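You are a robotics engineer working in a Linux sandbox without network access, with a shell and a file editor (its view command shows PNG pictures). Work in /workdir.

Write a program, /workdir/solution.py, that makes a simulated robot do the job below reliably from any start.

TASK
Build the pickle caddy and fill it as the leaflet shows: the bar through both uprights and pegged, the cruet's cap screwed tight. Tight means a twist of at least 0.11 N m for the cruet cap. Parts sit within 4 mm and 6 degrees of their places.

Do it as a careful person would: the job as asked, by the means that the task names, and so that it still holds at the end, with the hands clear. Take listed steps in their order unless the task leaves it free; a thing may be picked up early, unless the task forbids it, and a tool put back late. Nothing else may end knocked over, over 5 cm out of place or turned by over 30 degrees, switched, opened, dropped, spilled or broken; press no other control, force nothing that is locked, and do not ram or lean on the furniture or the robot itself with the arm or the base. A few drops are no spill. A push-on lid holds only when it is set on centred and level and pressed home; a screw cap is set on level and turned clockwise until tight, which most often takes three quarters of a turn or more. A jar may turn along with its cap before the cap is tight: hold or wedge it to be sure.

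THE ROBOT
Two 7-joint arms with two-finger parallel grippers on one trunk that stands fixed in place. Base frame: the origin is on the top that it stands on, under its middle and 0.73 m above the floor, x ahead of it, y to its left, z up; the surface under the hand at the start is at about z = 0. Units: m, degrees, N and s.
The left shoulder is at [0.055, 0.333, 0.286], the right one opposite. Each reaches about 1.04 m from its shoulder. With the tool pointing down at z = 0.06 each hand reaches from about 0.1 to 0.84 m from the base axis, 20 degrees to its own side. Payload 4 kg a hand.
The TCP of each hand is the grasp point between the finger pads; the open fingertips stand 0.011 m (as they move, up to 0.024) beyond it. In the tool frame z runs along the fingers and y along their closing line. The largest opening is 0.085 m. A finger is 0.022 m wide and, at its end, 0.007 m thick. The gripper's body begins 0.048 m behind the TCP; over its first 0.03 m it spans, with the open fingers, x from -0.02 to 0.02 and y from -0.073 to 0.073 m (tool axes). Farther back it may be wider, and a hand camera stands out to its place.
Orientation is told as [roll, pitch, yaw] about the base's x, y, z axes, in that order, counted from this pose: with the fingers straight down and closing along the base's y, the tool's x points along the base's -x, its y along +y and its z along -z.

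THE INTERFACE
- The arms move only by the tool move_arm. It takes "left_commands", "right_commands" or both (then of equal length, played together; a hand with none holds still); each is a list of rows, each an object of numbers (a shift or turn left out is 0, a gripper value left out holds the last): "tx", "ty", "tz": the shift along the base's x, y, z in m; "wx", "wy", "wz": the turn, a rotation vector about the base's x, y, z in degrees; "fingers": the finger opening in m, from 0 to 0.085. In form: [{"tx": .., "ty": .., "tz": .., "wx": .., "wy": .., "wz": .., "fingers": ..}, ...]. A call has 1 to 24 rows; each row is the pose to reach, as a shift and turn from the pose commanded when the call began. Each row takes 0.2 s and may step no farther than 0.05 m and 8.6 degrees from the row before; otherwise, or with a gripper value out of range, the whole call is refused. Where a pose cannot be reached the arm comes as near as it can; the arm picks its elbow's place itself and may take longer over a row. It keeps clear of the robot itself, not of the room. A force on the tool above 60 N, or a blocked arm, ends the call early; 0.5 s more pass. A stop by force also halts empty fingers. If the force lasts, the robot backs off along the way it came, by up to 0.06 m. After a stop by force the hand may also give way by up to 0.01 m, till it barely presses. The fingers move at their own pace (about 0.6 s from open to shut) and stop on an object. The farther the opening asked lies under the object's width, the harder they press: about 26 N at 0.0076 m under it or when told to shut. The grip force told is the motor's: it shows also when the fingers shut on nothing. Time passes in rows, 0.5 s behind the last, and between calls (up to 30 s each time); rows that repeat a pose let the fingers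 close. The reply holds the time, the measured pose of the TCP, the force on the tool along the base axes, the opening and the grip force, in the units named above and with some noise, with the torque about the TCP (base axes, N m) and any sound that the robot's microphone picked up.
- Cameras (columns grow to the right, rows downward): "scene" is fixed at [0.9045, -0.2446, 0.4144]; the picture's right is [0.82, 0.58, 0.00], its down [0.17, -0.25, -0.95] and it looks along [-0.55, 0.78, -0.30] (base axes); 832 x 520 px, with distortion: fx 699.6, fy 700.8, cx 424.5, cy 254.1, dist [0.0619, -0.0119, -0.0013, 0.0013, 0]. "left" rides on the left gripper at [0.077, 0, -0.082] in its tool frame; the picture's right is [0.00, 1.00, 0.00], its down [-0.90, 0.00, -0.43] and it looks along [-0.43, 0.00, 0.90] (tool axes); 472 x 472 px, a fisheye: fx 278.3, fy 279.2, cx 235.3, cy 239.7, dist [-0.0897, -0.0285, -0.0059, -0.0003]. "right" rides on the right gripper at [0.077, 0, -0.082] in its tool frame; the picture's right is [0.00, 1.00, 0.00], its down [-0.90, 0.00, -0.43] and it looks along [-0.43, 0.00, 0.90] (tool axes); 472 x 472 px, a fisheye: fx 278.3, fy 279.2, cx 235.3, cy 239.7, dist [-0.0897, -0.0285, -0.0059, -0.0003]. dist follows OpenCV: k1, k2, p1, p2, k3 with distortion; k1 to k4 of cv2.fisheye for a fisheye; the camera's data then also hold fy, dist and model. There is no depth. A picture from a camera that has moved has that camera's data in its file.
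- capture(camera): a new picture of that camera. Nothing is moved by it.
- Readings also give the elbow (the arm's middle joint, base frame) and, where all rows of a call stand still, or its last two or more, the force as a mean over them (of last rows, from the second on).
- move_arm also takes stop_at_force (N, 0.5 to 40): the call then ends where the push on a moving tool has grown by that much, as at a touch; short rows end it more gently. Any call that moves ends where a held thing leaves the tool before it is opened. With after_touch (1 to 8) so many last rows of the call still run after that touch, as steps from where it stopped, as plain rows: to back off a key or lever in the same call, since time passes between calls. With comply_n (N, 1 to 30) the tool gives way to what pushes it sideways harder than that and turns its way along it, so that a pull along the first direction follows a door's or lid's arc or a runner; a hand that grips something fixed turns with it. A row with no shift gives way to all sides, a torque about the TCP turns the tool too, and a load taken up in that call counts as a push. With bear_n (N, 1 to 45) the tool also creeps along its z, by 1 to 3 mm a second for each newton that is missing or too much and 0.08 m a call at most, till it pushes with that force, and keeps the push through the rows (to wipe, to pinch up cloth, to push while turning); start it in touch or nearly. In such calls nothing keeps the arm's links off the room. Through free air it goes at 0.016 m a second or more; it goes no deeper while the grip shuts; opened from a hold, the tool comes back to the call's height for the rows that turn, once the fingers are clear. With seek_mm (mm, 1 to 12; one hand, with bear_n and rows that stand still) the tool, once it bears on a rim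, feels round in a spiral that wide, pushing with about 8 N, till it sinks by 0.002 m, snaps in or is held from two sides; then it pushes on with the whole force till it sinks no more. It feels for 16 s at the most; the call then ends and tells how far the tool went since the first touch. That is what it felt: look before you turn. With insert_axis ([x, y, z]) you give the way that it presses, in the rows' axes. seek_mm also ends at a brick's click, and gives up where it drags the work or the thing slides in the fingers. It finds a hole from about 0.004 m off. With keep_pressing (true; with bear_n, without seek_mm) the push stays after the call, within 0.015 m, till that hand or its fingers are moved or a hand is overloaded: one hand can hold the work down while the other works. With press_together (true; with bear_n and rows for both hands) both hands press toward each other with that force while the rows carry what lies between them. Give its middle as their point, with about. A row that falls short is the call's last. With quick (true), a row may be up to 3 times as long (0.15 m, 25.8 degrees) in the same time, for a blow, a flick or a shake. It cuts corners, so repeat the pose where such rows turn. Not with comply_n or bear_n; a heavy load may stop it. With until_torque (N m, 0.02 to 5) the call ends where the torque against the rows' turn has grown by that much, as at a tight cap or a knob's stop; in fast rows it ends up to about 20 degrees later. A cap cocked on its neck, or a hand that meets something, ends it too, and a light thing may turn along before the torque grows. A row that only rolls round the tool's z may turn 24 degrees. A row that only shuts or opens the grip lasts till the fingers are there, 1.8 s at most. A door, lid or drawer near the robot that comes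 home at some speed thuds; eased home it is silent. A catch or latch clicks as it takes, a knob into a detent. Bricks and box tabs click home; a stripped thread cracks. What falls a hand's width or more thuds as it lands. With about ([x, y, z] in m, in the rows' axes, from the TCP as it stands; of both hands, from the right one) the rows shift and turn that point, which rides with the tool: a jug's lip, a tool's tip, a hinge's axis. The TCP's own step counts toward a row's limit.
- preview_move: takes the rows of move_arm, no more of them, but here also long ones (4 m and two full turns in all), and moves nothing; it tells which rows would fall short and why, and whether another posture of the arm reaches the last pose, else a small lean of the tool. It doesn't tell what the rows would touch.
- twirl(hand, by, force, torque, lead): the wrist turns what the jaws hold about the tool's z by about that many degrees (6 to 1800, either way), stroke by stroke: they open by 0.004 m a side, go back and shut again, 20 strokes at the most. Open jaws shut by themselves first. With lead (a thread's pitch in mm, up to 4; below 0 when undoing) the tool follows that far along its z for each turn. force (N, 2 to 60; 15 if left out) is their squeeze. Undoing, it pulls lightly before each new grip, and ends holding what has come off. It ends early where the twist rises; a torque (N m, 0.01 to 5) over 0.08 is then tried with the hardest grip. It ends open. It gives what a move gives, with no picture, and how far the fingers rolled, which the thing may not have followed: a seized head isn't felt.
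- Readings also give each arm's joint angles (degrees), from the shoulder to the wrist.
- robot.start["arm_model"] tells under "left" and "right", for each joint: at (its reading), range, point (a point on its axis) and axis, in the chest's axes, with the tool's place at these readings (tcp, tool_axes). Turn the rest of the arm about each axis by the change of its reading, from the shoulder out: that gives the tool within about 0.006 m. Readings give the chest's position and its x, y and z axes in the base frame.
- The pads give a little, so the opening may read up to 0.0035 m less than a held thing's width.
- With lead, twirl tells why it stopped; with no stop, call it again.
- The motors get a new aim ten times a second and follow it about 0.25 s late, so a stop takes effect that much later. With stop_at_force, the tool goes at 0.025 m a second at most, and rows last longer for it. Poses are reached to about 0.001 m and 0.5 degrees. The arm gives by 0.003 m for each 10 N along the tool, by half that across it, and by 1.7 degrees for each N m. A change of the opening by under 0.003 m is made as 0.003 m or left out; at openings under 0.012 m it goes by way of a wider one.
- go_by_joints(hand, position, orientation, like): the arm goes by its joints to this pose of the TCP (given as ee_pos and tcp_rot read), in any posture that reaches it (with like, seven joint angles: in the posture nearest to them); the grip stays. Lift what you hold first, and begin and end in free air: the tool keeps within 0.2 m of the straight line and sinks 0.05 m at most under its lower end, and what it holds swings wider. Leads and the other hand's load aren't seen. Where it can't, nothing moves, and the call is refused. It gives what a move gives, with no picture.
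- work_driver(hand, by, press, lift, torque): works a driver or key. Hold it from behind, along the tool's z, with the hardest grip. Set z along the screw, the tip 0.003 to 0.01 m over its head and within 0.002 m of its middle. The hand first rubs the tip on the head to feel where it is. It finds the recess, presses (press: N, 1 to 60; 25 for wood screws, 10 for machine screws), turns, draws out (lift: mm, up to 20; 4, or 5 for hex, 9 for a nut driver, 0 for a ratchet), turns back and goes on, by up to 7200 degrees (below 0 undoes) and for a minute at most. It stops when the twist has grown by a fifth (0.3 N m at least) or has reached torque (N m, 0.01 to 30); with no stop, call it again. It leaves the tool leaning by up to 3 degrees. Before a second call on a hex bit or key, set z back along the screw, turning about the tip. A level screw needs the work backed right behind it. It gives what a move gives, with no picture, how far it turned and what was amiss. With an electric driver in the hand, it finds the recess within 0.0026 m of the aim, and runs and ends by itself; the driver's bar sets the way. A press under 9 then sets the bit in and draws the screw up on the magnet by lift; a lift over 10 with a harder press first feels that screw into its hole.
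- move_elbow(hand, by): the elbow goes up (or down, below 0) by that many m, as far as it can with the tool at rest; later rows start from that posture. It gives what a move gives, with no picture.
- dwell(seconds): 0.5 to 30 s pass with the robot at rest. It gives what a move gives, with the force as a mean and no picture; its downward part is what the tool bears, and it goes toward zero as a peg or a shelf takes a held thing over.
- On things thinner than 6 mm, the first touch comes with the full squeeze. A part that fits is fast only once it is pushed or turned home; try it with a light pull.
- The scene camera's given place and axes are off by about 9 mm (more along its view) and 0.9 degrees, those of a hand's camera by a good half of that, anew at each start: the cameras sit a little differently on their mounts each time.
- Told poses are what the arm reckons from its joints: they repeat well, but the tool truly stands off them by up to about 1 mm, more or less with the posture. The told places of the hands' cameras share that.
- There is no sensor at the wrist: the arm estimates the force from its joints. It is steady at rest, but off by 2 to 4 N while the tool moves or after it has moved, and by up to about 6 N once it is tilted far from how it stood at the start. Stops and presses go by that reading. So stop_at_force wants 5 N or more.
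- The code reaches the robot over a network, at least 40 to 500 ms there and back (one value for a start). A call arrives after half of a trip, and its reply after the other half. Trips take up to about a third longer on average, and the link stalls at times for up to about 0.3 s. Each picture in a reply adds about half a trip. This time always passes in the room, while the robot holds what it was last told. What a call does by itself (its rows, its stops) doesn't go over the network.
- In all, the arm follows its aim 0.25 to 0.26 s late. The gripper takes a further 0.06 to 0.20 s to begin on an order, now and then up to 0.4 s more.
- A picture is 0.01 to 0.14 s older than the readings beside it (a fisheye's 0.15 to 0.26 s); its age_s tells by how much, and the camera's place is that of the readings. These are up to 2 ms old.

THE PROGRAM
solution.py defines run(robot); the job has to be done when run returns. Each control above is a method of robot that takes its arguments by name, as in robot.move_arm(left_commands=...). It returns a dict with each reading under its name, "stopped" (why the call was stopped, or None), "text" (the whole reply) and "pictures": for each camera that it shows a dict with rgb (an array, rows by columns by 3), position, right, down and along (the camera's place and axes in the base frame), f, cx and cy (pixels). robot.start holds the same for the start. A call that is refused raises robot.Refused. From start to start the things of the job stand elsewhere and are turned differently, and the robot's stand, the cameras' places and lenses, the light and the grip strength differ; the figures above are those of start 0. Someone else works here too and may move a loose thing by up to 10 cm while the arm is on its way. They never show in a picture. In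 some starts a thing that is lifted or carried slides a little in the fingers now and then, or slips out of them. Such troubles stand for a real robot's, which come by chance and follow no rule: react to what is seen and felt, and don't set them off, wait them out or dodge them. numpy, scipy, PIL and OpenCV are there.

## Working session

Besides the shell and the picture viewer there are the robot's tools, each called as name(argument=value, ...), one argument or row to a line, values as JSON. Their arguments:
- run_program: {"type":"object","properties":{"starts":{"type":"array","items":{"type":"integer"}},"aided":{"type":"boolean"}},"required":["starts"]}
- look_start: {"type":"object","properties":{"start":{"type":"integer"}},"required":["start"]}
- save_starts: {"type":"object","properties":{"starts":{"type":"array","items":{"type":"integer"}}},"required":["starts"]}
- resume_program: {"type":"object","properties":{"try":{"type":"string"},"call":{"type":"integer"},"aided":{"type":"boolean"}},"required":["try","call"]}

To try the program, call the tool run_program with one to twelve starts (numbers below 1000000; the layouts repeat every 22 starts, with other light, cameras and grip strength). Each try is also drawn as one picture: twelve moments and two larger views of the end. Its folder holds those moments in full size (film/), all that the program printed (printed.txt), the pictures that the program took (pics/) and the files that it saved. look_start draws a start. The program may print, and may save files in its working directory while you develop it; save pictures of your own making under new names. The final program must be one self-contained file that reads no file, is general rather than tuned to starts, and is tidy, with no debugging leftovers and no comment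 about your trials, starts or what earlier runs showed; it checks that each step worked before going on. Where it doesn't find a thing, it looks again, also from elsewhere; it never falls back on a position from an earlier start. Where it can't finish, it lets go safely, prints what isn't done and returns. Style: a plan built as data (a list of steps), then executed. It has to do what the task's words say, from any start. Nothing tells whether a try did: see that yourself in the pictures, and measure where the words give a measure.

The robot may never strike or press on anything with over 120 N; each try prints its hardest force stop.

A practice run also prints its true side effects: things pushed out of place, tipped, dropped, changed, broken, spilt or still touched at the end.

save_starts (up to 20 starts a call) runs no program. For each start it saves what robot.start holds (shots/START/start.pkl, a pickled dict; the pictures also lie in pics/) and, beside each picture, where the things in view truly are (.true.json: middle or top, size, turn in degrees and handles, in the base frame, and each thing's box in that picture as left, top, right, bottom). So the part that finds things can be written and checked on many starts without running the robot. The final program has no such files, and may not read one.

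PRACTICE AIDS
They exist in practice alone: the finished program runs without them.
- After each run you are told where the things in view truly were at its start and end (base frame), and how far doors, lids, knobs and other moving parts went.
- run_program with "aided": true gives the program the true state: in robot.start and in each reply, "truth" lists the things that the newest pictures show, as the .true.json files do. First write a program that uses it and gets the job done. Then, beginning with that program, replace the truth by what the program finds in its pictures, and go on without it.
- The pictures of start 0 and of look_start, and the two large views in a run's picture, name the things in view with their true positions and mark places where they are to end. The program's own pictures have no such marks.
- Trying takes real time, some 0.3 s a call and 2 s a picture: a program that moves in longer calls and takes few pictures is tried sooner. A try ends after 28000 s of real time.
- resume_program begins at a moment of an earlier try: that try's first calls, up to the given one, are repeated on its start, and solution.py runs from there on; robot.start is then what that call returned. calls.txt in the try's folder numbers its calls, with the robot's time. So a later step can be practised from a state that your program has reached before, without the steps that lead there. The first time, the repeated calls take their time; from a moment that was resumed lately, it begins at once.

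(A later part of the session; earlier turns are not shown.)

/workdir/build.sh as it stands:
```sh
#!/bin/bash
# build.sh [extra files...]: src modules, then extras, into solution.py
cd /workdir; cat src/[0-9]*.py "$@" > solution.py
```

```bash
cd /workdir && ls && wc -l src/*.py && cat src/60_work.py
```

```text
build.sh
dev
lg.sh
pics
runs
shots
solution.py
src
start0
tab.py
tab2.py
  260 src/10_geometry.py
   80 src/20_parts.py
  129 src/30_views.py
  126 src/35_fit.py
  203 src/40_find.py
   92 src/50_arm.py
  193 src/55_plan.py
  335 src/60_work.py
  325 src/70_steps.py
 1743 total


# ---------------------------------------------------------------- looking, taking and leaving

WORK_AREA = np.array([[0.03, 0.06], [0.68, 1.24]])
RIGHT_HAND_PARKED = frame((0.40, -0.22, 0.33), tool_axes(0))
SURVEY = [frame((x, y, z), tool_axes(yaw * DEG, lean * DEG * X)) for x, y, z, yaw, lean in (
    (0.30, 0.85, 0.28, -10, 0), (0.33, 0.62, 0.28, -20, 0), (0.33, 0.40, 0.28, -90, 0), (0.34, 0.22, 0.28, -110, 0),
    (0.37, 0.40, 0.28, -180, 0), (0.36, 0.64, 0.28, -180, 0), (0.34, 0.86, 0.28, -180, 0), (0.28, 0.95, 0.26, -260, 15))]
SEARCH_ORDER = ("upright 1", "upright 2", "bar", "shaker", "cruet", "blue lid", "blue crock", "white crock",
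                "white lid", "cap", "peg 1", "peg 2")
GLIMPSED, SEEN = 0.2, 0.36
TOUCH = 7


def aligned(thing, target):
    """The target pose, spun as far as the thing's symmetry allows toward how it is turned now."""
    if thing.solid.round:
        return frame(target[:3, 3], swing(thing.pose[:3, 2], target[:3, 2]) @ thing.pose[:3, :3])
    return min((target @ frame(rotation=turn(spin * Z)) for spin in (0, np.pi)),
               key=lambda pose: gap_between(pose, thing.pose)[1])


class Worker:
    """The left arm with its camera, and what it knows of the room."""

    def __init__(self, robot):
        self.robot, self.arm, self.mount = robot, Arm(robot, "left"), Mount()
        self.things = {"table": Thing("table", TABLE, pose=frame(2 * X)),
                       "column": Thing("column", COLUMN, pose=frame(SHOULDER * (1, 1, 0)))}
        self.seats, self.strays = {}, set()
        self.load = self.grip = self.in_hand = self.taken_from = None
        self.failed_takes = []

    @property
    def base(self):
        return self.things["base"]

    def others(self, thing):
        return [other for other in self.things.values() if other is not thing]

    def note_seat(self, thing):
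        """Remembers where the thing sits on the base, so that it moves along with the base."""
        self.seats[thing.name] = inverse(self.base.pose) @ thing.pose

    # ---- moving

    def follow(self):
        """Keeps the load's pose up with the hand, and notices when it has slipped out."""
        if self.load is None:
            return
        self.load.pose = self.arm.pose @ self.in_hand
        if self.arm.opening < (self.grip.width - 5) * MM:
            name, self.load = self.load.name, None
            raise Trouble(f"the {name} slipped out of the fingers")

    def move(self, goal, step=45 * MM, **options):
        """Goes straight to the goal; tells whether nothing stopped the hand."""
        finished = self.arm.move(goal, step, **options)
        self.follow()
        return finished

    def travel(self, goal, opening=None):
        """Goes to the goal over whatever is in the way."""
        for _ in range(2):
            body = [hand_points(frame(), width) for width in {self.arm.opening, opening or self.arm.opening}]
            if self.load:
                body.append(carry(self.in_hand, self.load.solid.skin))
            self.arm.play(rows_through(route(self.arm.pose, goal, np.vstack(body), self.others(self.load))), opening)
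            self.follow()
            distance, angle = gap_between(self.arm.pose, goal)
            if distance < 4 * MM and angle < 3 * DEG:
                return
            if norm(self.arm.force) > 12:
                break
        raise Trouble("the hand did not get to its goal")

    # ---- looking

    def look(self):
        """Takes a picture, and notes which loose parts it does not show where they were."""
        self.arm.rest()
        self.follow()
        picture = self.robot.capture(camera="left")["pictures"]["left"]
        view = View(picture, self.arm.pose, self.arm.opening, self.mount)
        loose = [thing for thing in self.others(self.load) if thing.name in SEARCH_ORDER and thing.name not in self.seats]
        self.strays.update(thing.name for thing in loose if missing(thing, view, self.others(thing)))
        return view

    def look_from(self, tools):
        views = []
        for tool in tools:
            self.travel(tool)
            views.append(self.look())
        return views

    def look_at(self, thing):
        return self.look_from(viewpoints(thing, self.others(thing), self.arm.opening, self.arm.pose))

    def area(self, around=None, reach=140 * MM):
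        """The part of the table that is worth searching, all of it or about a point."""
        area = np.minimum(WORK_AREA, (self.things["table"].pose[0, 3], np.inf))
        return area if around is None else np.clip(around[:2] + [[-reach], [reach]], *area)

    def find(self, thing, views, area, enough, count=3):
        """Searches the area for the thing and keeps its pose if it fits well enough."""
        results = search(thing, views, self.others(thing), area, count)
        if not results or results[0][0] < enough:
            return False
        thing.pose = results[0][1]
        self.things[thing.name] = thing
        return True

    def survey(self):
        """Looks over the table, learns how the camera sits, and finds the board and the parts."""
        Arm(self.robot, "right").move(RIGHT_HAND_PARKED)
        self.arm.set_opening(WIDE_OPEN)
        views = self.look_from(SURVEY)
        board, base = Thing("board", BOARD, "black"), Thing("base", *PARTS["base"])
        if not all(self.find(thing, views, self.area(), 0.05, 1) for thing in (board, base)):
            raise Trouble("the board and the base are not to be seen")
        over_base = [tool_axes(heading(base.centre - SHOULDER) - np.pi + roll * DEG) for roll in (-110, -5, 100)]
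        close = self.look_from(frame(base.centre - 0.05 * axes[:, 0] + 0.22 * Z, axes) for axes in over_base)
        fit(base, close, at_rest(base), (), (14, 10, 7, 5, 3, 2, 2), self.mount)
        base.pose = match(base, close, [board])[1]
        views += close
        board.pose = match(board, views, [base])[1]
        self.things["table"].pose = frame(table_edge(views, board) * X)
        behind_board = np.array([[board.centre[0] - 0.27, 0.2], [board.centre[0] - 0.155, 1.1]])
        for _, pose in search(Thing("leaflet", LEAFLET, "white"), views, [], behind_board, 1):
            self.things["leaflet"] = Thing("leaflet", LEAFLET_STAND, pose=pose)
        for name in SEARCH_ORDER:
            thing = Thing(name, *PARTS[name])
            if self.find(thing, views, self.area(), GLIMPSED) and thing.solid in RACKS and tilt_of(thing.pose) < 10 * DEG:
                place = frame((*thing.pose[:2, 3], BOARD_TOP), turn(heading(thing.pose[:3, 0]) * Z))
                self.things[f"rack of {name}"] = Thing("rack", RACKS[thing.solid], pose=place)
        fit(base, views, at_rest(base), self.others(base), (4, 3, 2, 2), self.mount)

    def locate(self, thing, views):
        """Fits the thing in close views: where it was believed to be, or else nearby."""
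        others, loose = self.others(thing), thing.at(thing.pose)
        score, pose = match(thing, views, others)
        loose_score = fit(loose, views, Belief(thing.pose, (4, 4, 4), (6, 6, 6)), others)
        differs = abs(loose.centre[2] - thing.at(pose).centre[2]) > 3 * MM or angle_between(loose.pose[:3, 2], pose[:3, 2]) > 4 * DEG
        if differs and loose_score > score + 0.15:
            score, pose = loose_score, loose.pose
        if score < 0.55:
            score, pose = max([(score, pose)] + search(thing, views, others, self.area(thing.centre), 2),
                              key=lambda result: result[0])
        if score >= GLIMPSED:
            thing.pose = pose
        return score

    def inspect(self, name):
        """Finds a part from close by, if need be after a search of the whole table; gives the views."""
        thing = self.things.get(name) or Thing(name, *PARTS[name])
        for attempt in range(4):
            if thing.pose is None or attempt == 2:
                self.travel(SURVEY[0], WIDE_OPEN)
                if not self.find(thing, self.look_from(SURVEY), self.area(), GLIMPSED, 5):
                    break
            believed, views = thing.centre, self.look_at(thing)
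            if views and self.locate(thing, views) >= SEEN and norm(thing.centre - believed) < 40 * MM:
                self.strays.discard(name)
                return views
        raise Trouble(f"the {name} is not to be seen")

    def find_strays(self):
        """Looks for the parts that have left their places, so that the hand keeps clear of them."""
        for name in sorted(self.strays - set(self.seats)):
            thing = self.things[name]
            views = self.look_at(thing)
            if views:
                self.locate(thing, views)
        self.strays.clear()

    def see_base(self, views):
        """Fits the base anew, and with it all that has been put into it."""
        base = self.base
        before, others = base.pose, self.others(base)
        if fit(base, views, at_rest(base), others, (7, 4, 2.5, 2)) < 0.45:
            base.pose = before
            if not self.find(base, views, self.area(base.centre, 250 * MM), 0.45, 1):
                raise Trouble("the base is not to be seen")
        for name, seat in self.seats.items():
            self.things[name].pose = base.pose @ seat

    def see_load(self, view):
        """Fits the load in the fingers, where it may have slid or swung a little."""
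        load, tool, others = self.load, view.tool, self.others(self.load)
        pinch = carry(load.pose, np.multiply(self.grip.point, MM))

        def trial(slide, swung, leeway):
            pose = shifted(turned(load.pose, turn(swung * DEG * tool[:3, 1]), pinch), -slide * MM * Z)
            thing, belief = load.at(pose), Belief(pose, (3, 1, leeway), (0.03, leeway, 0.1), tool[:3, :3])
            return fit(thing, [view], belief, others, (5, 3, 2, 2)), thing.pose

        score, pose = trial(0, 0, 0.03)
        slid = [trial(0, 0, 3)]
        if score < 0.6:
            slid += [trial(slide, swung, 3) for slide in (0, 4, 8) for swung in (-10, -3, 3, 10)]
        best_score, best_pose = max(slid, key=lambda result: result[0])
        load.pose = best_pose if best_score > score + 0.08 else pose
        self.in_hand = inverse(tool) @ load.pose

    def see_both(self):
        view = self.look()
        self.see_base([view])
        self.see_load(view)
        return view

    # ---- taking and leaving

    def take(self, thing, hold, views):
        """Grips the thing as the hold says, after a last look from just above it."""
        on_thing, others, seen = inverse(thing.pose) @ hold.take, self.others(thing), thing.at(thing.pose)
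        self.failed_takes.append(hold.take)
        self.travel(backed(hold.take, APPROACH), hold.grip.opening)
        view = self.look()
        if fit(seen, [view], at_rest(thing), others) < 0.25 or norm(seen.centre - thing.centre) > 3 * MM:
            self.failed_takes.pop()
            raise Trouble(f"the {thing.name} is no longer where it was")
        fit(thing, views + [view], at_rest(thing), others, (3, 2, 2))
        goal = thing.pose @ on_thing
        self.move(backed(goal, 0.8 * APPROACH))
        if not self.move(goal, 5 * MM, stop_at_force=TOUCH + 1) and gap_between(self.arm.pose, goal)[0] > 3 * MM:
            raise Trouble(f"the hand met something on its way to the {thing.name}")
        self.close_on(thing, hold.grip)
        self.failed_takes.pop()

    def close_on(self, thing, grip):
        self.arm.set_opening((grip.width - 8) * MM)
        if not -4.5 < self.arm.opening / MM - grip.width < 2.5:
            self.arm.set_opening(grip.opening)
            raise Trouble(f"the fingers did not close on the {thing.name} as they should")
        self.load, self.grip, self.taken_from = thing, grip, thing.pose
        self.in_hand = inverse(self.arm.pose) @ thing.pose
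        self.seats.pop(thing.name, None)

    def pick_up(self, thing, hold, views):
        """Takes the thing and draws it gently up and out of what it stands in."""
        self.take(thing, hold, views)
        self.move(shifted(self.arm.pose, 24 * MM * Z), 6 * MM)

    def tool_for(self, target):
        """The tool's pose that has the load at the target."""
        return aligned(self.load, target) @ inverse(self.in_hand)

    def let_go(self, retreat=APPROACH):
        self.load = None
        self.arm.set_opening((self.grip.width + 9) * MM)
        goal = backed(self.arm.pose, retreat)
        if retreat and not self.move(goal, 15 * MM):
            self.move(goal, 15 * MM)

    def free_spots(self, thing):
        """Spots on the board with room to set the thing down, the handiest first."""
        board, offers = self.things["board"], []
        others = [other for other in self.others(thing) if other.solid not in (BOARD, TABLE)]
        for x, y in itertools.product(spread(-0.12, 0.11, 20 * MM), spread(-0.33, 0.33, 20 * MM)):
            spot = carry(board.pose, np.array([x, y, BOARD_TOP]))
            room = gaps(spot + np.outer((15, 50, 100), Z) * MM, others, 0.1).min() - thing.solid.high[:2].max()
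            cost = strain(frame(spot + 50 * MM * Z, tool_axes(heading(spot - SHOULDER) - np.pi)))
            if room > 15 * MM and cost < np.inf:
                offers.append((2 * cost - 30 * min(room, 60 * MM) + 2 * norm(spot - thing.centre), spot))
        spots = []
        for _, spot in sorted(offers, key=lambda offer: offer[0]):
            if len(spots) < 5 and all(norm(spot - other) > 70 * MM for other in spots):
                spots.append(spot)
        return spots

    def better_rests(self, thing):
        """Poses on the board from which the thing is easier to take, the best kind first."""
        solid, spots = thing.solid, self.free_spots(thing)
        if solid.round:
            leaning = [turn(25 * DEG * level(way)) for way in spread(0, 2 * np.pi, 90 * DEG)]
            lying = [swing(Z, level(way * DEG)) for way in (-135, -90, 180, -45, 135, 0)]
            kinds = [[np.eye(3)], leaning, lying] if solid in (LID, CAP) else [[np.eye(3)], lying]
        else:
            kinds = [[turn(yaw * Z) @ thing.pose[:3, :3] for yaw in np.radians([90, -90, 180, 45, -45])]]
        for rotations, spot in itertools.product(kinds, spots):
            yield from settled(solid, np.array(rotations), spot, [self.things["board"]])

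    def put_down(self, goal):
        """Lowers the load from just above the goal till it touches, and leaves it there."""
        self.see_load(self.look())
        self.move(shifted(self.tool_for(goal), 20 * MM * Z), 10 * MM)
        self.move(shifted(self.tool_for(goal), -6 * MM * Z), 2 * MM, stop_at_force=TOUCH)
        self.let_go()

    def set_right(self, thing, views):
        """Takes a thing that lies awkwardly and sets it down where it is easier to take."""
        for goal in self.better_rests(thing):
            hold = find_hold(thing, goal, self.others(thing), GRIPS[thing.solid], avoid=self.failed_takes)
            if hold:
                self.pick_up(thing, hold, views)
                self.travel(shifted(hold.leave, 25 * MM * Z))
                self.put_down(goal)
                return
        raise Trouble(f"the {thing.name} cannot be reached")

    def fetch(self, name, goal, above):
        """Brings the part to that height above the goal."""
        for _ in range(4):
            views = self.inspect(name)
            thing, hold = self.things[name], None
            grips, others = GRIPS[thing.solid], self.others(thing)
            if not thing.solid.round:
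                hold = find_hold(thing, goal, others, grips, avoid=self.failed_takes)
            elif tilt_of(thing.pose) < 2 * DEG:
                hold = find_hold(thing, goal, others, grips[:1], SLANTS[:1 if thing.solid is CAP else 5], self.failed_takes)
            if hold:
                self.pick_up(thing, hold, views)
                self.travel(shifted(hold.leave, above * Z))
                return
            self.set_right(thing, views)
        raise Trouble(f"the {name} could not be set right")

    def press(self, force, poses):
        """Plays the poses while the tool bears down with that force."""
        self.arm.play(poses, bear_n=force, insert_axis=[0.0, 0.0, -1.0])
        self.follow()

    def ease_off(self):
        """Takes the push off the tool."""
        self.move(shifted(self.arm.pose, 0.3 * MM * max(self.arm.force[2], 0) * Z))

    def recover(self):
        """Puts back whatever the hand still holds, and lifts the hand clear."""
        if self.load:
            self.move(shifted(self.arm.pose, 25 * MM * Z), 8 * MM)
            self.travel(shifted(self.taken_from @ inverse(self.in_hand), 25 * MM * Z))
            self.put_down(self.taken_from)
        else:
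            self.move(backed(self.arm.pose, 30 * MM), 15 * MM)
```

```bash
cd /workdir && cat src/70_steps.py && cat dev/mkres.py && cat dev/trace.py
```

```text
# ---------------------------------------------------------------- putting a part into its seat

HOVER = 8 * MM
NUDGES = np.array([(0, 0), (0, 0), (1.7, 0), (-1.7, 0), (0, 1.7), (0, -1.7), (3.4, 0), (-3.4, 0)]) * MM


@dataclass
class Step:
    """What is done with a part: its place (mm) on another part, how deep (mm) that lies, and the push home (N)."""
    action: callable
    part: str
    on: str
    place: tuple
    depth: float = 0.0
    push: float = 0.0

    def seat(self, worker):
        return worker.things[self.on].pose @ frame(np.multiply(self.place, MM))


def see_bar(worker, views):
    """Fits the bar, which lies loose in the windows; tells how well that went."""
    bar = worker.things["bar"]
    score = fit(bar, views, Belief(bar.pose, (3, 1, 0.01), (0.01, 0.01, 0.3), bar.pose[:3, :3]), worker.others(bar), (5, 3, 2, 2))
    worker.note_seat(bar)
    return score


def aim(worker, step):
    """After a fresh look: the tool's pose that has the load in its seat."""
    view = worker.see_both()
    if step.on == "bar":
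        see_bar(worker, [view])
    return worker.tool_for(step.seat(worker))


def insert(worker, step):
    """Lowers the load into its seat; where it lands on the rim, it tries again a little to the side."""
    depth = step.depth * MM
    for ahead, aside in NUDGES:
        goal = aim(worker, step)
        if gap_between(worker.arm.pose, shifted(goal, (depth + HOVER) * Z))[0] > 6 * MM:
            worker.travel(shifted(goal, (depth + HOVER) * Z))
            goal = aim(worker, step)
        goal = shifted(goal, ahead * np.cross(Z, goal[:3, 1]) + aside * goal[:3, 1])
        worker.move(shifted(goal, (depth + 3 * MM) * Z))
        worker.move(shifted(goal, -2 * MM * Z), 2 * MM, stop_at_force=TOUCH)
        if depth / 2 < worker.arm.pose[2, 3] - goal[2, 3] < depth - 3 * MM:
            worker.move(shifted(goal, -2 * MM * Z), 2 * MM, stop_at_force=TOUCH)
        if worker.arm.pose[2, 3] - goal[2, 3] < depth / 2:
            return
        worker.move(shifted(goal, (depth + HOVER) * Z), 10 * MM)
    raise Trouble(f"the {step.part} did not go into its seat")


def check_seat(worker, step, view):
    """Makes sure that the view shows the part in its seat."""
    thing = worker.things[step.part]
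    worker.see_base([view])
    seated = aligned(thing, step.seat(worker))
    thing.pose = seated
    score = fit(thing, [view], Belief(seated, (0.5, 0.5, 0.5), (0.5, 0.5, 0.5)), worker.others(thing))
    distance, angle = gap_between(thing.pose, seated)
    if score < 0.25 or distance > 3 * MM or angle > 5 * DEG:
        raise Trouble(f"the {thing.name} does not sit in its seat")
    thing.pose = seated
    worker.note_seat(thing)


def put_in(worker, step):
    worker.fetch(step.part, step.seat(worker), step.depth * MM + HOVER)
    insert(worker, step)
    worker.press(step.push, [worker.arm.pose] * 4)
    worker.ease_off()
    worker.let_go()
    check_seat(worker, step, worker.look())


# ---------------------------------------------------------------- screwing the cap on

THREAD_LENGTH, THREAD_PITCH = 6.5, 3.0
CAP_GRIP = Grip((0, 0, 9), 5, 32)
TIGHT = 0.15
WEDGE = 2 * DEG


def free_stroke(worker, cap_pose):
    """The tool's pose on the cap from which it can turn farthest clockwise, and how far."""
    others = [thing for thing in worker.things.values() if thing.name not in ("cap", "cruet")]
    step, tools = 5, [frame(cap_pose[:3, 3]) @ CAP_GRIP.tool(-spin, 0) for spin in range(0, 360, 5)]
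    costs = np.array([strain(tool) if gaps(hand_points(tool, 42 * MM), others).min() > 3 * MM else np.inf for tool in tools])
    offers = [(np.roll(costs, -first)[:count + 1].max() - count / 2, first, count)
              for first in range(len(tools)) for count in range(6, 19)]
    cost, first, count = min(offers)
    if cost == np.inf:
        raise Trouble("there is no room to turn the cap")
    return tools[first], count * step * DEG


def turn_cap(worker, angle, push, pieces):
    """Turns the held cap clockwise while bearing on it; gives the mean twist that it met."""
    arm, twists = worker.arm, []
    lowest = arm.pose[2, 3] - 6 * MM
    worker.move(shifted(arm.pose, -0.3 * MM * push * Z))
    for _ in range(pieces):
        worker.press(push, line(arm.pose, arm.pose @ frame(rotation=turn(angle / pieces * Z))))
        twists.append(arm.torque[2])
        if arm.pose[2, 3] < lowest:
            break
    worker.ease_off()
    return np.mean(twists) - 0.1 / len(twists)


def screw_on(worker, step):
    """Sets the cap on and turns it stroke by stroke.

    Bearing down keeps the cruet from turning along, and leaning wedges it in its well for the last strokes.
    """
    def cap_after(turns):
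        return shifted(step.seat(worker), max(THREAD_LENGTH - THREAD_PITCH * turns, 0) * MM * Z)

    if step.part not in worker.seats:
        set_on = replace(step, place=np.add(step.place, (0, 0, THREAD_LENGTH)))
        worker.fetch(step.part, set_on.seat(worker), step.depth * MM + HOVER)
        insert(worker, set_on)
        worker.press(TOUCH, [worker.arm.pose] * 3)
        worker.ease_off()
        worker.let_go(0)
    cap, turns = worker.things[step.part], 0.0
    start, angle = free_stroke(worker, cap_after(2))
    while turns < 5:
        cap.pose = cap_after(turns)
        worker.note_seat(cap)
        grasp = frame(carry(cap.pose, CAP_GRIP.tool(0, 0)[:3, 3]), start[:3, :3])
        if turns:
            worker.move(grasp)
        else:
            worker.move(backed(worker.arm.pose, 35 * MM))
            worker.travel(backed(grasp, 35 * MM), 42 * MM)
        worker.see_base([worker.look()])
        worker.move(frame(carry(cap.pose, CAP_GRIP.tool(0, 0)[:3, 3]), start[:3, :3]), 10 * MM)
        worker.close_on(cap, CAP_GRIP)
        last = turns * THREAD_PITCH > THREAD_LENGTH - 0.7
        if last:
            worker.move(turned(worker.arm.pose, turn(WEDGE * Y), worker.things[step.on].pose[:3, 3] + 12 * MM * Z))
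        twist = turn_cap(worker, angle, step.push if last else 9, 8 if last else 1)
        worker.let_go(0)
        turns += angle / (2 * np.pi)
        if last and twist >= TIGHT:
            worker.move(backed(worker.arm.pose, APPROACH), 15 * MM)
            return check_seat(worker, step, worker.look())
    worker.note_seat(cap)
    raise Trouble("the cap does not come tight")


# ---------------------------------------------------------------- threading the bar

BAR_END, OUTER_FACE, INNER_FACE = 125 * MM, 93 * MM, 83 * MM
BALANCED = BAR_END - SLOT_X * MM
BAR_GRIP = Grip((-24, 0, 0), 5, 16, (0,))
HALF_TURN = frame(rotation=turn(np.pi * Z))
WINDOW_NUDGES = np.array([(0, 0), (0, 1.5), (0, -1.5), (1.5, 0), (-1.5, 0), (0, 3), (0, -3), (1.5, 1.5), (-1.5, -1.5),
                          (-1.5, 1.5), (1.5, -1.5), (0, 4.5), (0, -4.5)]) * MM


def window_line(worker, direction):
    """The pose midway between the two windows whose x runs through them, about in that direction."""
    middle = worker.base.pose @ frame((6 + WINDOW_Z) * MM * Z)
    return middle if middle[:3, 0] @ direction > 0 else middle @ HALF_TURN


def bar_with_tip_at(worker, direction, tip):
    return window_line(worker, direction) @ frame((tip - BAR_END) * X)


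def tip_place(worker, direction):
    """How far along the line of the windows the bar's leading end is."""
    return local(window_line(worker, direction), worker.things["bar"].centre)[0] + BAR_END


def enter_window(worker, direction, face):
    """Pushes the bar's tip into the window in that face; where it butts, it tries again a little off."""
    for aside, up in WINDOW_NUDGES:
        worker.see_both()
        pivot = window_line(worker, direction) @ frame((face - 2 * SLOT_X * MM) * X)
        nudge = swing(pivot[:3, 0], pivot[:3, :3] @ (2 * SLOT_X * MM, aside, up))
        before, near, within = (worker.tool_for(turned(bar_with_tip_at(worker, direction, face + depth * MM), nudge, pivot[:3, 3]))
                                for depth in (-6, -3, 11))
        worker.move(before, 10 * MM)
        worker.move(near)
        worker.move(within, 2 * MM, stop_at_force=6)
        worker.see_base([worker.look()])
        if tip_place(worker, direction) > face + 6 * MM:
            return True
        worker.move(shifted(worker.arm.pose, -8 * MM * pivot[:3, 0]), 4 * MM)
    return False


def slide_bar(worker, direction, tip):
    """Slides the bar along the windows till its tip is there."""
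    for _ in range(3):
        goal = worker.tool_for(bar_with_tip_at(worker, direction, tip))
        worker.move(goal, 5 * MM, stop_at_force=9)
        worker.see_base([worker.look()])
        if abs(tip_place(worker, direction) - tip) < 1.2 * MM:
            return


def rest_bar(worker):
    """Leaves the bar lying on the sills."""
    bar = worker.load
    worker.move(shifted(worker.arm.pose, -MM * Z))
    worker.note_seat(bar)
    worker.let_go()


def start_bar(worker):
    """Takes the bar from the table and pushes it through the first window till it balances there."""
    views = worker.inspect("bar")
    bar, offers = worker.things["bar"], []
    others = worker.others(bar)
    for lying, direction in itertools.product((bar.pose, bar.pose @ HALF_TURN), np.outer((1, -1), worker.base.pose[:3, 0])):
        entry = bar_with_tip_at(worker, direction, -OUTER_FACE - 8 * MM)
        room = gaps(carry(entry @ frame(-10 * MM * X), BAR.skin), others).min()
        hold = room > 8 * MM and find_hold(bar.at(lying), entry, others, [BAR_GRIP], SLANTS[:7], worker.failed_takes)
        if hold and strain(shifted(hold.leave, 135 * MM * direction)) < np.inf:
            offers.append((hold.cost, hold, lying, direction))
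    if not offers:
        raise Trouble("there is no way to bring the bar to a window")
    _, hold, bar.pose, direction = min(offers, key=lambda offer: offer[0])
    worker.pick_up(bar, hold, views)
    worker.travel(hold.leave)
    if not enter_window(worker, direction, -OUTER_FACE):
        raise Trouble("the bar does not go into the first window")
    slide_bar(worker, direction, BALANCED)
    rest_bar(worker)


def find_resting_bar(worker):
    """Fits the bar where it was left in the windows, level or tipped either way; gives the views."""
    bar = worker.things["bar"]
    views = worker.look_at(bar)
    worker.see_base(views)
    trials = [bar.at(turned(bar.pose, turn(pitch * DEG * bar.pose[:3, 1]), bar.centre)) for pitch in (0, -5, 5, -11, 11)]
    scores = [fit(trial, views, Belief(trial.pose, (3, 1, 1), (0.01, 3, 3), trial.pose[:3, :3]), worker.others(bar))
              for trial in trials]
    if max(scores) < SEEN:
        del worker.seats["bar"]
        raise Trouble("the bar is no longer in the window")
    bar.pose = trials[np.argmax(scores)].pose
    worker.note_seat(bar)
    return views


def centre_bar(worker, views):
    """Takes the bar between the uprights and slides it on through the second window to the middle."""
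    bar = worker.things["bar"]
    direction = worker.base.centre - bar.centre
    direction, goal = window_line(worker, direction)[:3, 0], aligned(bar, window_line(worker, direction))
    along = local(bar.pose, (bar.centre + goal[:3, 3]) / 2)[0] / MM
    grips = [Grip((along, 0, 0), 5, 16, (0,)), Grip((-along, 0, 0), 5, 16, (180,))]
    hold = find_hold(bar, goal, worker.others(bar), grips, SLANTS[:5], worker.failed_takes)
    if not hold:
        raise Trouble("the bar cannot be reached between the uprights")
    worker.take(bar, hold, views)
    through = tip_place(worker, direction) > OUTER_FACE
    if not through:
        worker.move(worker.tool_for(bar_with_tip_at(worker, direction, tip_place(worker, direction))), 3 * MM)
        slide_bar(worker, direction, INNER_FACE - 8 * MM)
        through = enter_window(worker, direction, INNER_FACE)
    slide_bar(worker, direction, BAR_END if through else BALANCED)
    rest_bar(worker)


def thread_bar(worker, step):
    if step.part not in worker.seats:
        start_bar(worker)
    for _ in range(4):
        views = find_resting_bar(worker)
        if norm(worker.things[step.part].centre - step.seat(worker)[:3, 3]) < 2 * MM:
            return
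        centre_bar(worker, views)
    raise Trouble("the bar does not come to the middle")


# ---------------------------------------------------------------- the job, in the leaflet's order

PLAN = [
    Step(put_in, "upright 1", "base", (-SLOT_X, 0, 6), depth=18, push=14),
    Step(put_in, "upright 2", "base", (SLOT_X, 0, 6), depth=18, push=14),
    Step(put_in, "white crock", "base", (*WELLS["white crock"][:2], 6), depth=18, push=10),
    Step(put_in, "blue crock", "base", (*WELLS["blue crock"][:2], 6), depth=18, push=10),
    Step(put_in, "white lid", "white crock", (0, 0, 46), depth=6, push=30),
    Step(put_in, "blue lid", "blue crock", (0, 0, 46), depth=6, push=30),
    Step(put_in, "cruet", "base", (*WELLS["cruet"][:2], 6), depth=18, push=10),
    Step(screw_on, "cap", "cruet", (0, 0, 62), depth=5.5, push=15),
    Step(put_in, "shaker", "base", (*WELLS["shaker"][:2], 6), depth=18, push=10),
    Step(thread_bar, "bar", "base", (0, 0, 131)),
    Step(put_in, "peg 1", "bar", (-PEG_X, 0, -14), depth=22, push=10),
    Step(put_in, "peg 2", "bar", (PEG_X, 0, -14), depth=22, push=10),
]


def carry_out(worker, step, tries=4):
    """Does one step, starting it afresh after a trouble; tells whether it is done."""
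    worker.failed_takes.clear()
    for _ in range(tries):
        try:
            worker.find_strays()
            step.action(worker, step)
            return True
        except Trouble as trouble:
            print(f"{step.part}: {trouble}")
            worker.recover()
    return False


def run(robot):
    worker = Worker(robot)
    worker.survey()
    for step in PLAN:
        if not carry_out(worker, step):
            break
"""mkres.py RUN STEPNAME [laststep] [extra.py]: builds solution.py that goes on from that step of that run; prints the call number"""
import sys,pickle,glob,subprocess,numpy as np
def states(run):
    f=open(glob.glob(f'/workdir/runs/{run}*/states.pkl')[0],'rb'); out={}
    while True:
        try: k,v=pickle.load(f); out[k]=v
        except EOFError: return out
def plain(x):
    if isinstance(x,np.ndarray): return np.round(x,7).tolist()
    if isinstance(x,dict): return {k:plain(v) for k,v in x.items()}
    if isinstance(x,(tuple,list)): return tuple(plain(v) for v in x)
    if isinstance(x,np.generic): return x.item()
    return x
run,name=sys.argv[1:3]; last=sys.argv[3] if len(sys.argv)>3 else 'peg 2'
S=states(run); k=[k for k in S if isinstance(k,tuple) and k[1]==name][0]
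open('/workdir/dev/_res.py','w').write(f'''
_ST={plain(S[k])!r}
def _main(robot):
    if robot.start['t']<1: return _run(robot)
    w=Worker(robot); _restore(w,_ST)
    if '_exp' in globals(): return _exp(w,robot)
    for step in PLAN:
        if step.part not in w.seats or step.part=={name!r}:
            if not carry_out(w,step): break
        if step.part=={last!r}: break
''')
subprocess.run(['/workdir/build.sh','dev/trace.py','dev/_res.py']+sys.argv[4:]); print('call',k[2])


# ---- dev only: tracing
import pickle as _pk, time as _tm, traceback as _tb, os as _os
_TN={'caddy base':'base','white pickle crock':'white crock','blue pickle crock':'blue crock','soy cruet':'cruet','chilli shaker':'shaker','caddy upright':'upright','locking peg':'peg','carrying bar':'bar','white crock lid':'white lid','blue crock lid':'blue lid','cruet cap':'cap'}
def _r(v,k=1000,n=1): return '('+' '.join('%.*f'%(n,x*k) for x in v)+')'
class Rec:
    def __init__(s,robot):
        s.r=robot; s.start=robot.start; s.Refused=robot.Refused; s.f=open('log.txt','a'); s.p=open('calls.pkl','ab'); s.n=0; s.truth=[]; s.t=robot.start['t']; s.w=None; s.o=open('states.pkl','ab')
        _pk.dump(('start',{},robot.start),s.p)
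    def say(s,*a): print(*a,file=s.f,flush=True)
    def __getattr__(s,name):
        def call(**kw):
            s.n+=1
            try: r=getattr(s.r,name)(**kw)
            except s.Refused as e:
                s.say('#%d'%s.n,name,'REFUSED',e); _pk.dump((name,kw,str(e)),s.p); raise
            _pk.dump((name,kw,r),s.p); s.p.flush()
            if name=='capture':
                s.truth=r.get('truth') or []
                _pk.dump((s.n,_state(s.w)),s.o); s.o.flush()
            opt=' '.join('%s=%s'%(k[:6],np.round(v,3).tolist()) for k,v in kw.items() if not k.endswith('commands') and not isinstance(v,str) and k!='insert_axis')
            rows=kw.get('left_commands') or kw.get('right_commands') or []
            extra=[l for l in r['text'].split('\n') if l.strip() and not l.startswith(('left_','right_','t:','chest','left joints','right joints'))]
            if 'left_ee_pos' in r:
                s.t=r['t']
                s.say('  #%d'%s.n,name[:4],len(rows),opt,'t%.0f'%r['t'],_r(r['left_ee_pos']),_r(r['left_tcp_rot'],1),'F'+_r(r['left_wrist_force'],1),'T'+_r(r['left_torque'],1,2),'op%.1f'%(r['left_opening']*1000),_r(r['left_joint angles'],1,0),extra or '')
            else: s.say('  #%d'%s.n,name[:4])
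            return r
        return call
    def vs(s,t):
        if t.pose is None: return t.name+' none'
        out='%s %s T%.1f'%(t.name,_r(t.centre),tilt_of(t.pose)/DEG)
        c=[x for x in s.truth if _TN.get(x['name'])==t.name.rstrip(' 12')]
        if c:
            x=min(c,key=lambda x:norm(t.centre-x['centre']))
            out+=' err%s trueT%d'%(_r(t.centre-x['centre']),x['tilt'])
            if not t.solid.round: out+=' yawerr%.1f'%(wrap(2*(heading(t.pose[:3,0])-x['yaw']*DEG))/2/DEG)
        return out
def _state(w):
    return dict(things={k:(t.name,t.pose) for k,t in w.things.items()},seats=w.seats,mount=w.mount.offset,taken_from=w.taken_from,load=w.load and w.load.name,grip=w.grip and tuple(w.grip.__dict__.values()),in_hand=w.in_hand)
def _restore(w,st):
    for k,(n,p) in st['things'].items():
        so,pa=PARTS[n] if n in PARTS else ({'table':TABLE,'column':COLUMN,'board':BOARD,'leaflet':LEAFLET_STAND}.get(n) or RACKS[PARTS[k[8:]][0]],'black')
        w.things[k]=Thing(n,so,pa,np.array(p))
    w.seats={k:np.array(v) for k,v in st['seats'].items()}; w.mount.offset=np.array(st['mount'])
    w.taken_from=st.get('taken_from')
    w.load=st['load'] and w.things[st['load']]; w.grip=st['grip'] and Grip(*st['grip']); w.in_hand=None if st['in_hand'] is None else np.array(st['in_hand'])
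_SC=[]
_fit=fit
def fit(*a,**k):
    r=_fit(*a,**k); _SC.append(r); return r
def _wrap(name,after=None,before=None):
    meth=hasattr(Worker,name); f=getattr(Worker,name) if meth else globals()[name]
    def g(w,*a,**k):
        R=w.robot; t0=_tm.process_time(); n0=len(_SC)
        if before: R.say(name.upper(),before(w,R,*a))
        r=f(w,*a,**k)
        if after: R.say(name.upper(),after(w,R,r,*a),'sc'+_r(_SC[n0:][-6:],100,0),'cpu%.0f'%(_tm.process_time()-t0))
        return r
    if meth: setattr(Worker,name,g)
    else: globals()[name]=g
_wrap('survey',lambda w,R,r:'\n    '.join(R.vs(t) for t in w.things.values() if t.name in PARTS or t.name in('table','leaflet','board')))
_wrap('locate',lambda w,R,r,t,v:'%.2f '%r+R.vs(t))
_wrap('take',lambda w,R,r,t,h,v:R.vs(t),lambda w,R,t,h,v:'%s cost%.1f grip%s tilt%.0f roll%.0f>%.0f'%(t.name,h.cost,np.round(h.grip.point).tolist(),180-tilt_of(h.take)/DEG,polar(h.take)[3]/DEG,polar(h.leave)[3]/DEG))
_wrap('see_base',lambda w,R,r,v:R.vs(w.base))
_wrap('see_load',lambda w,R,r,v:R.vs(w.load)+' inhand'+_r(w.in_hand[:3,3])+_r(w.in_hand[:3,2],57.3))
_wrap('see_bar',lambda w,R,r,v:R.vs(w.things['bar'])+' seat'+_r(w.seats['bar'][:3,3]))
_wrap('find_resting_bar',lambda w,R,r:R.vs(w.things['bar'])+' seat'+_r(w.seats['bar'][:3,3]))
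_wrap('insert',lambda w,R,r,s:'height %.1f'%((w.load.pose[2,3]-s.seat(w)[2,3])*1000))
_wrap('check_seat',lambda w,R,r,s,v:R.vs(w.things[s.part]))
_wrap('turn_cap',lambda w,R,r,a,*b:'twist %.3f angle %.0f '%(r,a/DEG)+str([(x['yaw'],x['centre'][2],x['tilt']) for x in R.truth if x['name'] in('cruet cap','soy cruet')]))
_wrap('enter_window',lambda w,R,r,d,f:'%s tip %.1f'%(r,tip_place(w,d)*1000))
_wrap('slide_bar',lambda w,R,r,d,f:'tip %.1f '%(tip_place(w,d)*1000)+R.vs(w.load))
_wrap('set_right',None,lambda w,R,t,v:t.name)
_wrap('recover',None,lambda w,R:'')
_wrap('find_strays',None,lambda w,R:str(w.strays))
_carry_out=carry_out
def carry_out(w,step,*a):
    R=w.robot; R.say('==== STEP',step.part,'call',R.n,'t%.0f'%R.t); _pk.dump((('step',step.part,R.n),_state(w)),R.o); R.o.flush()
    ok=_carry_out(w,step,*a); R.say('==== DONE' if ok else '==== FAILED',step.part,'t%.0f'%R.t); return ok
_init=Worker.__init__
def _init2(w,robot): _init(w,robot); robot.w=w
Worker.__init__=_init2
_Tinit=Trouble.__init__
_ROBOT=[]
def _Tinit2(e,m): _Tinit(e,m); _ROBOT and _ROBOT[0].say('!!!! TROUBLE',m)
Trouble.__init__=_Tinit2
_run=run
def _main(robot): _run(robot)
def run(robot):
    robot=Rec(robot); _ROBOT.append(robot)
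    try: _main(robot)
    except Exception: robot.say(_tb.format_exc()); print(_tb.format_exc()[-600:])
    if robot.w: _pk.dump((('step','end',robot.n),_state(robot.w)),robot.o); robot.o.flush()
```

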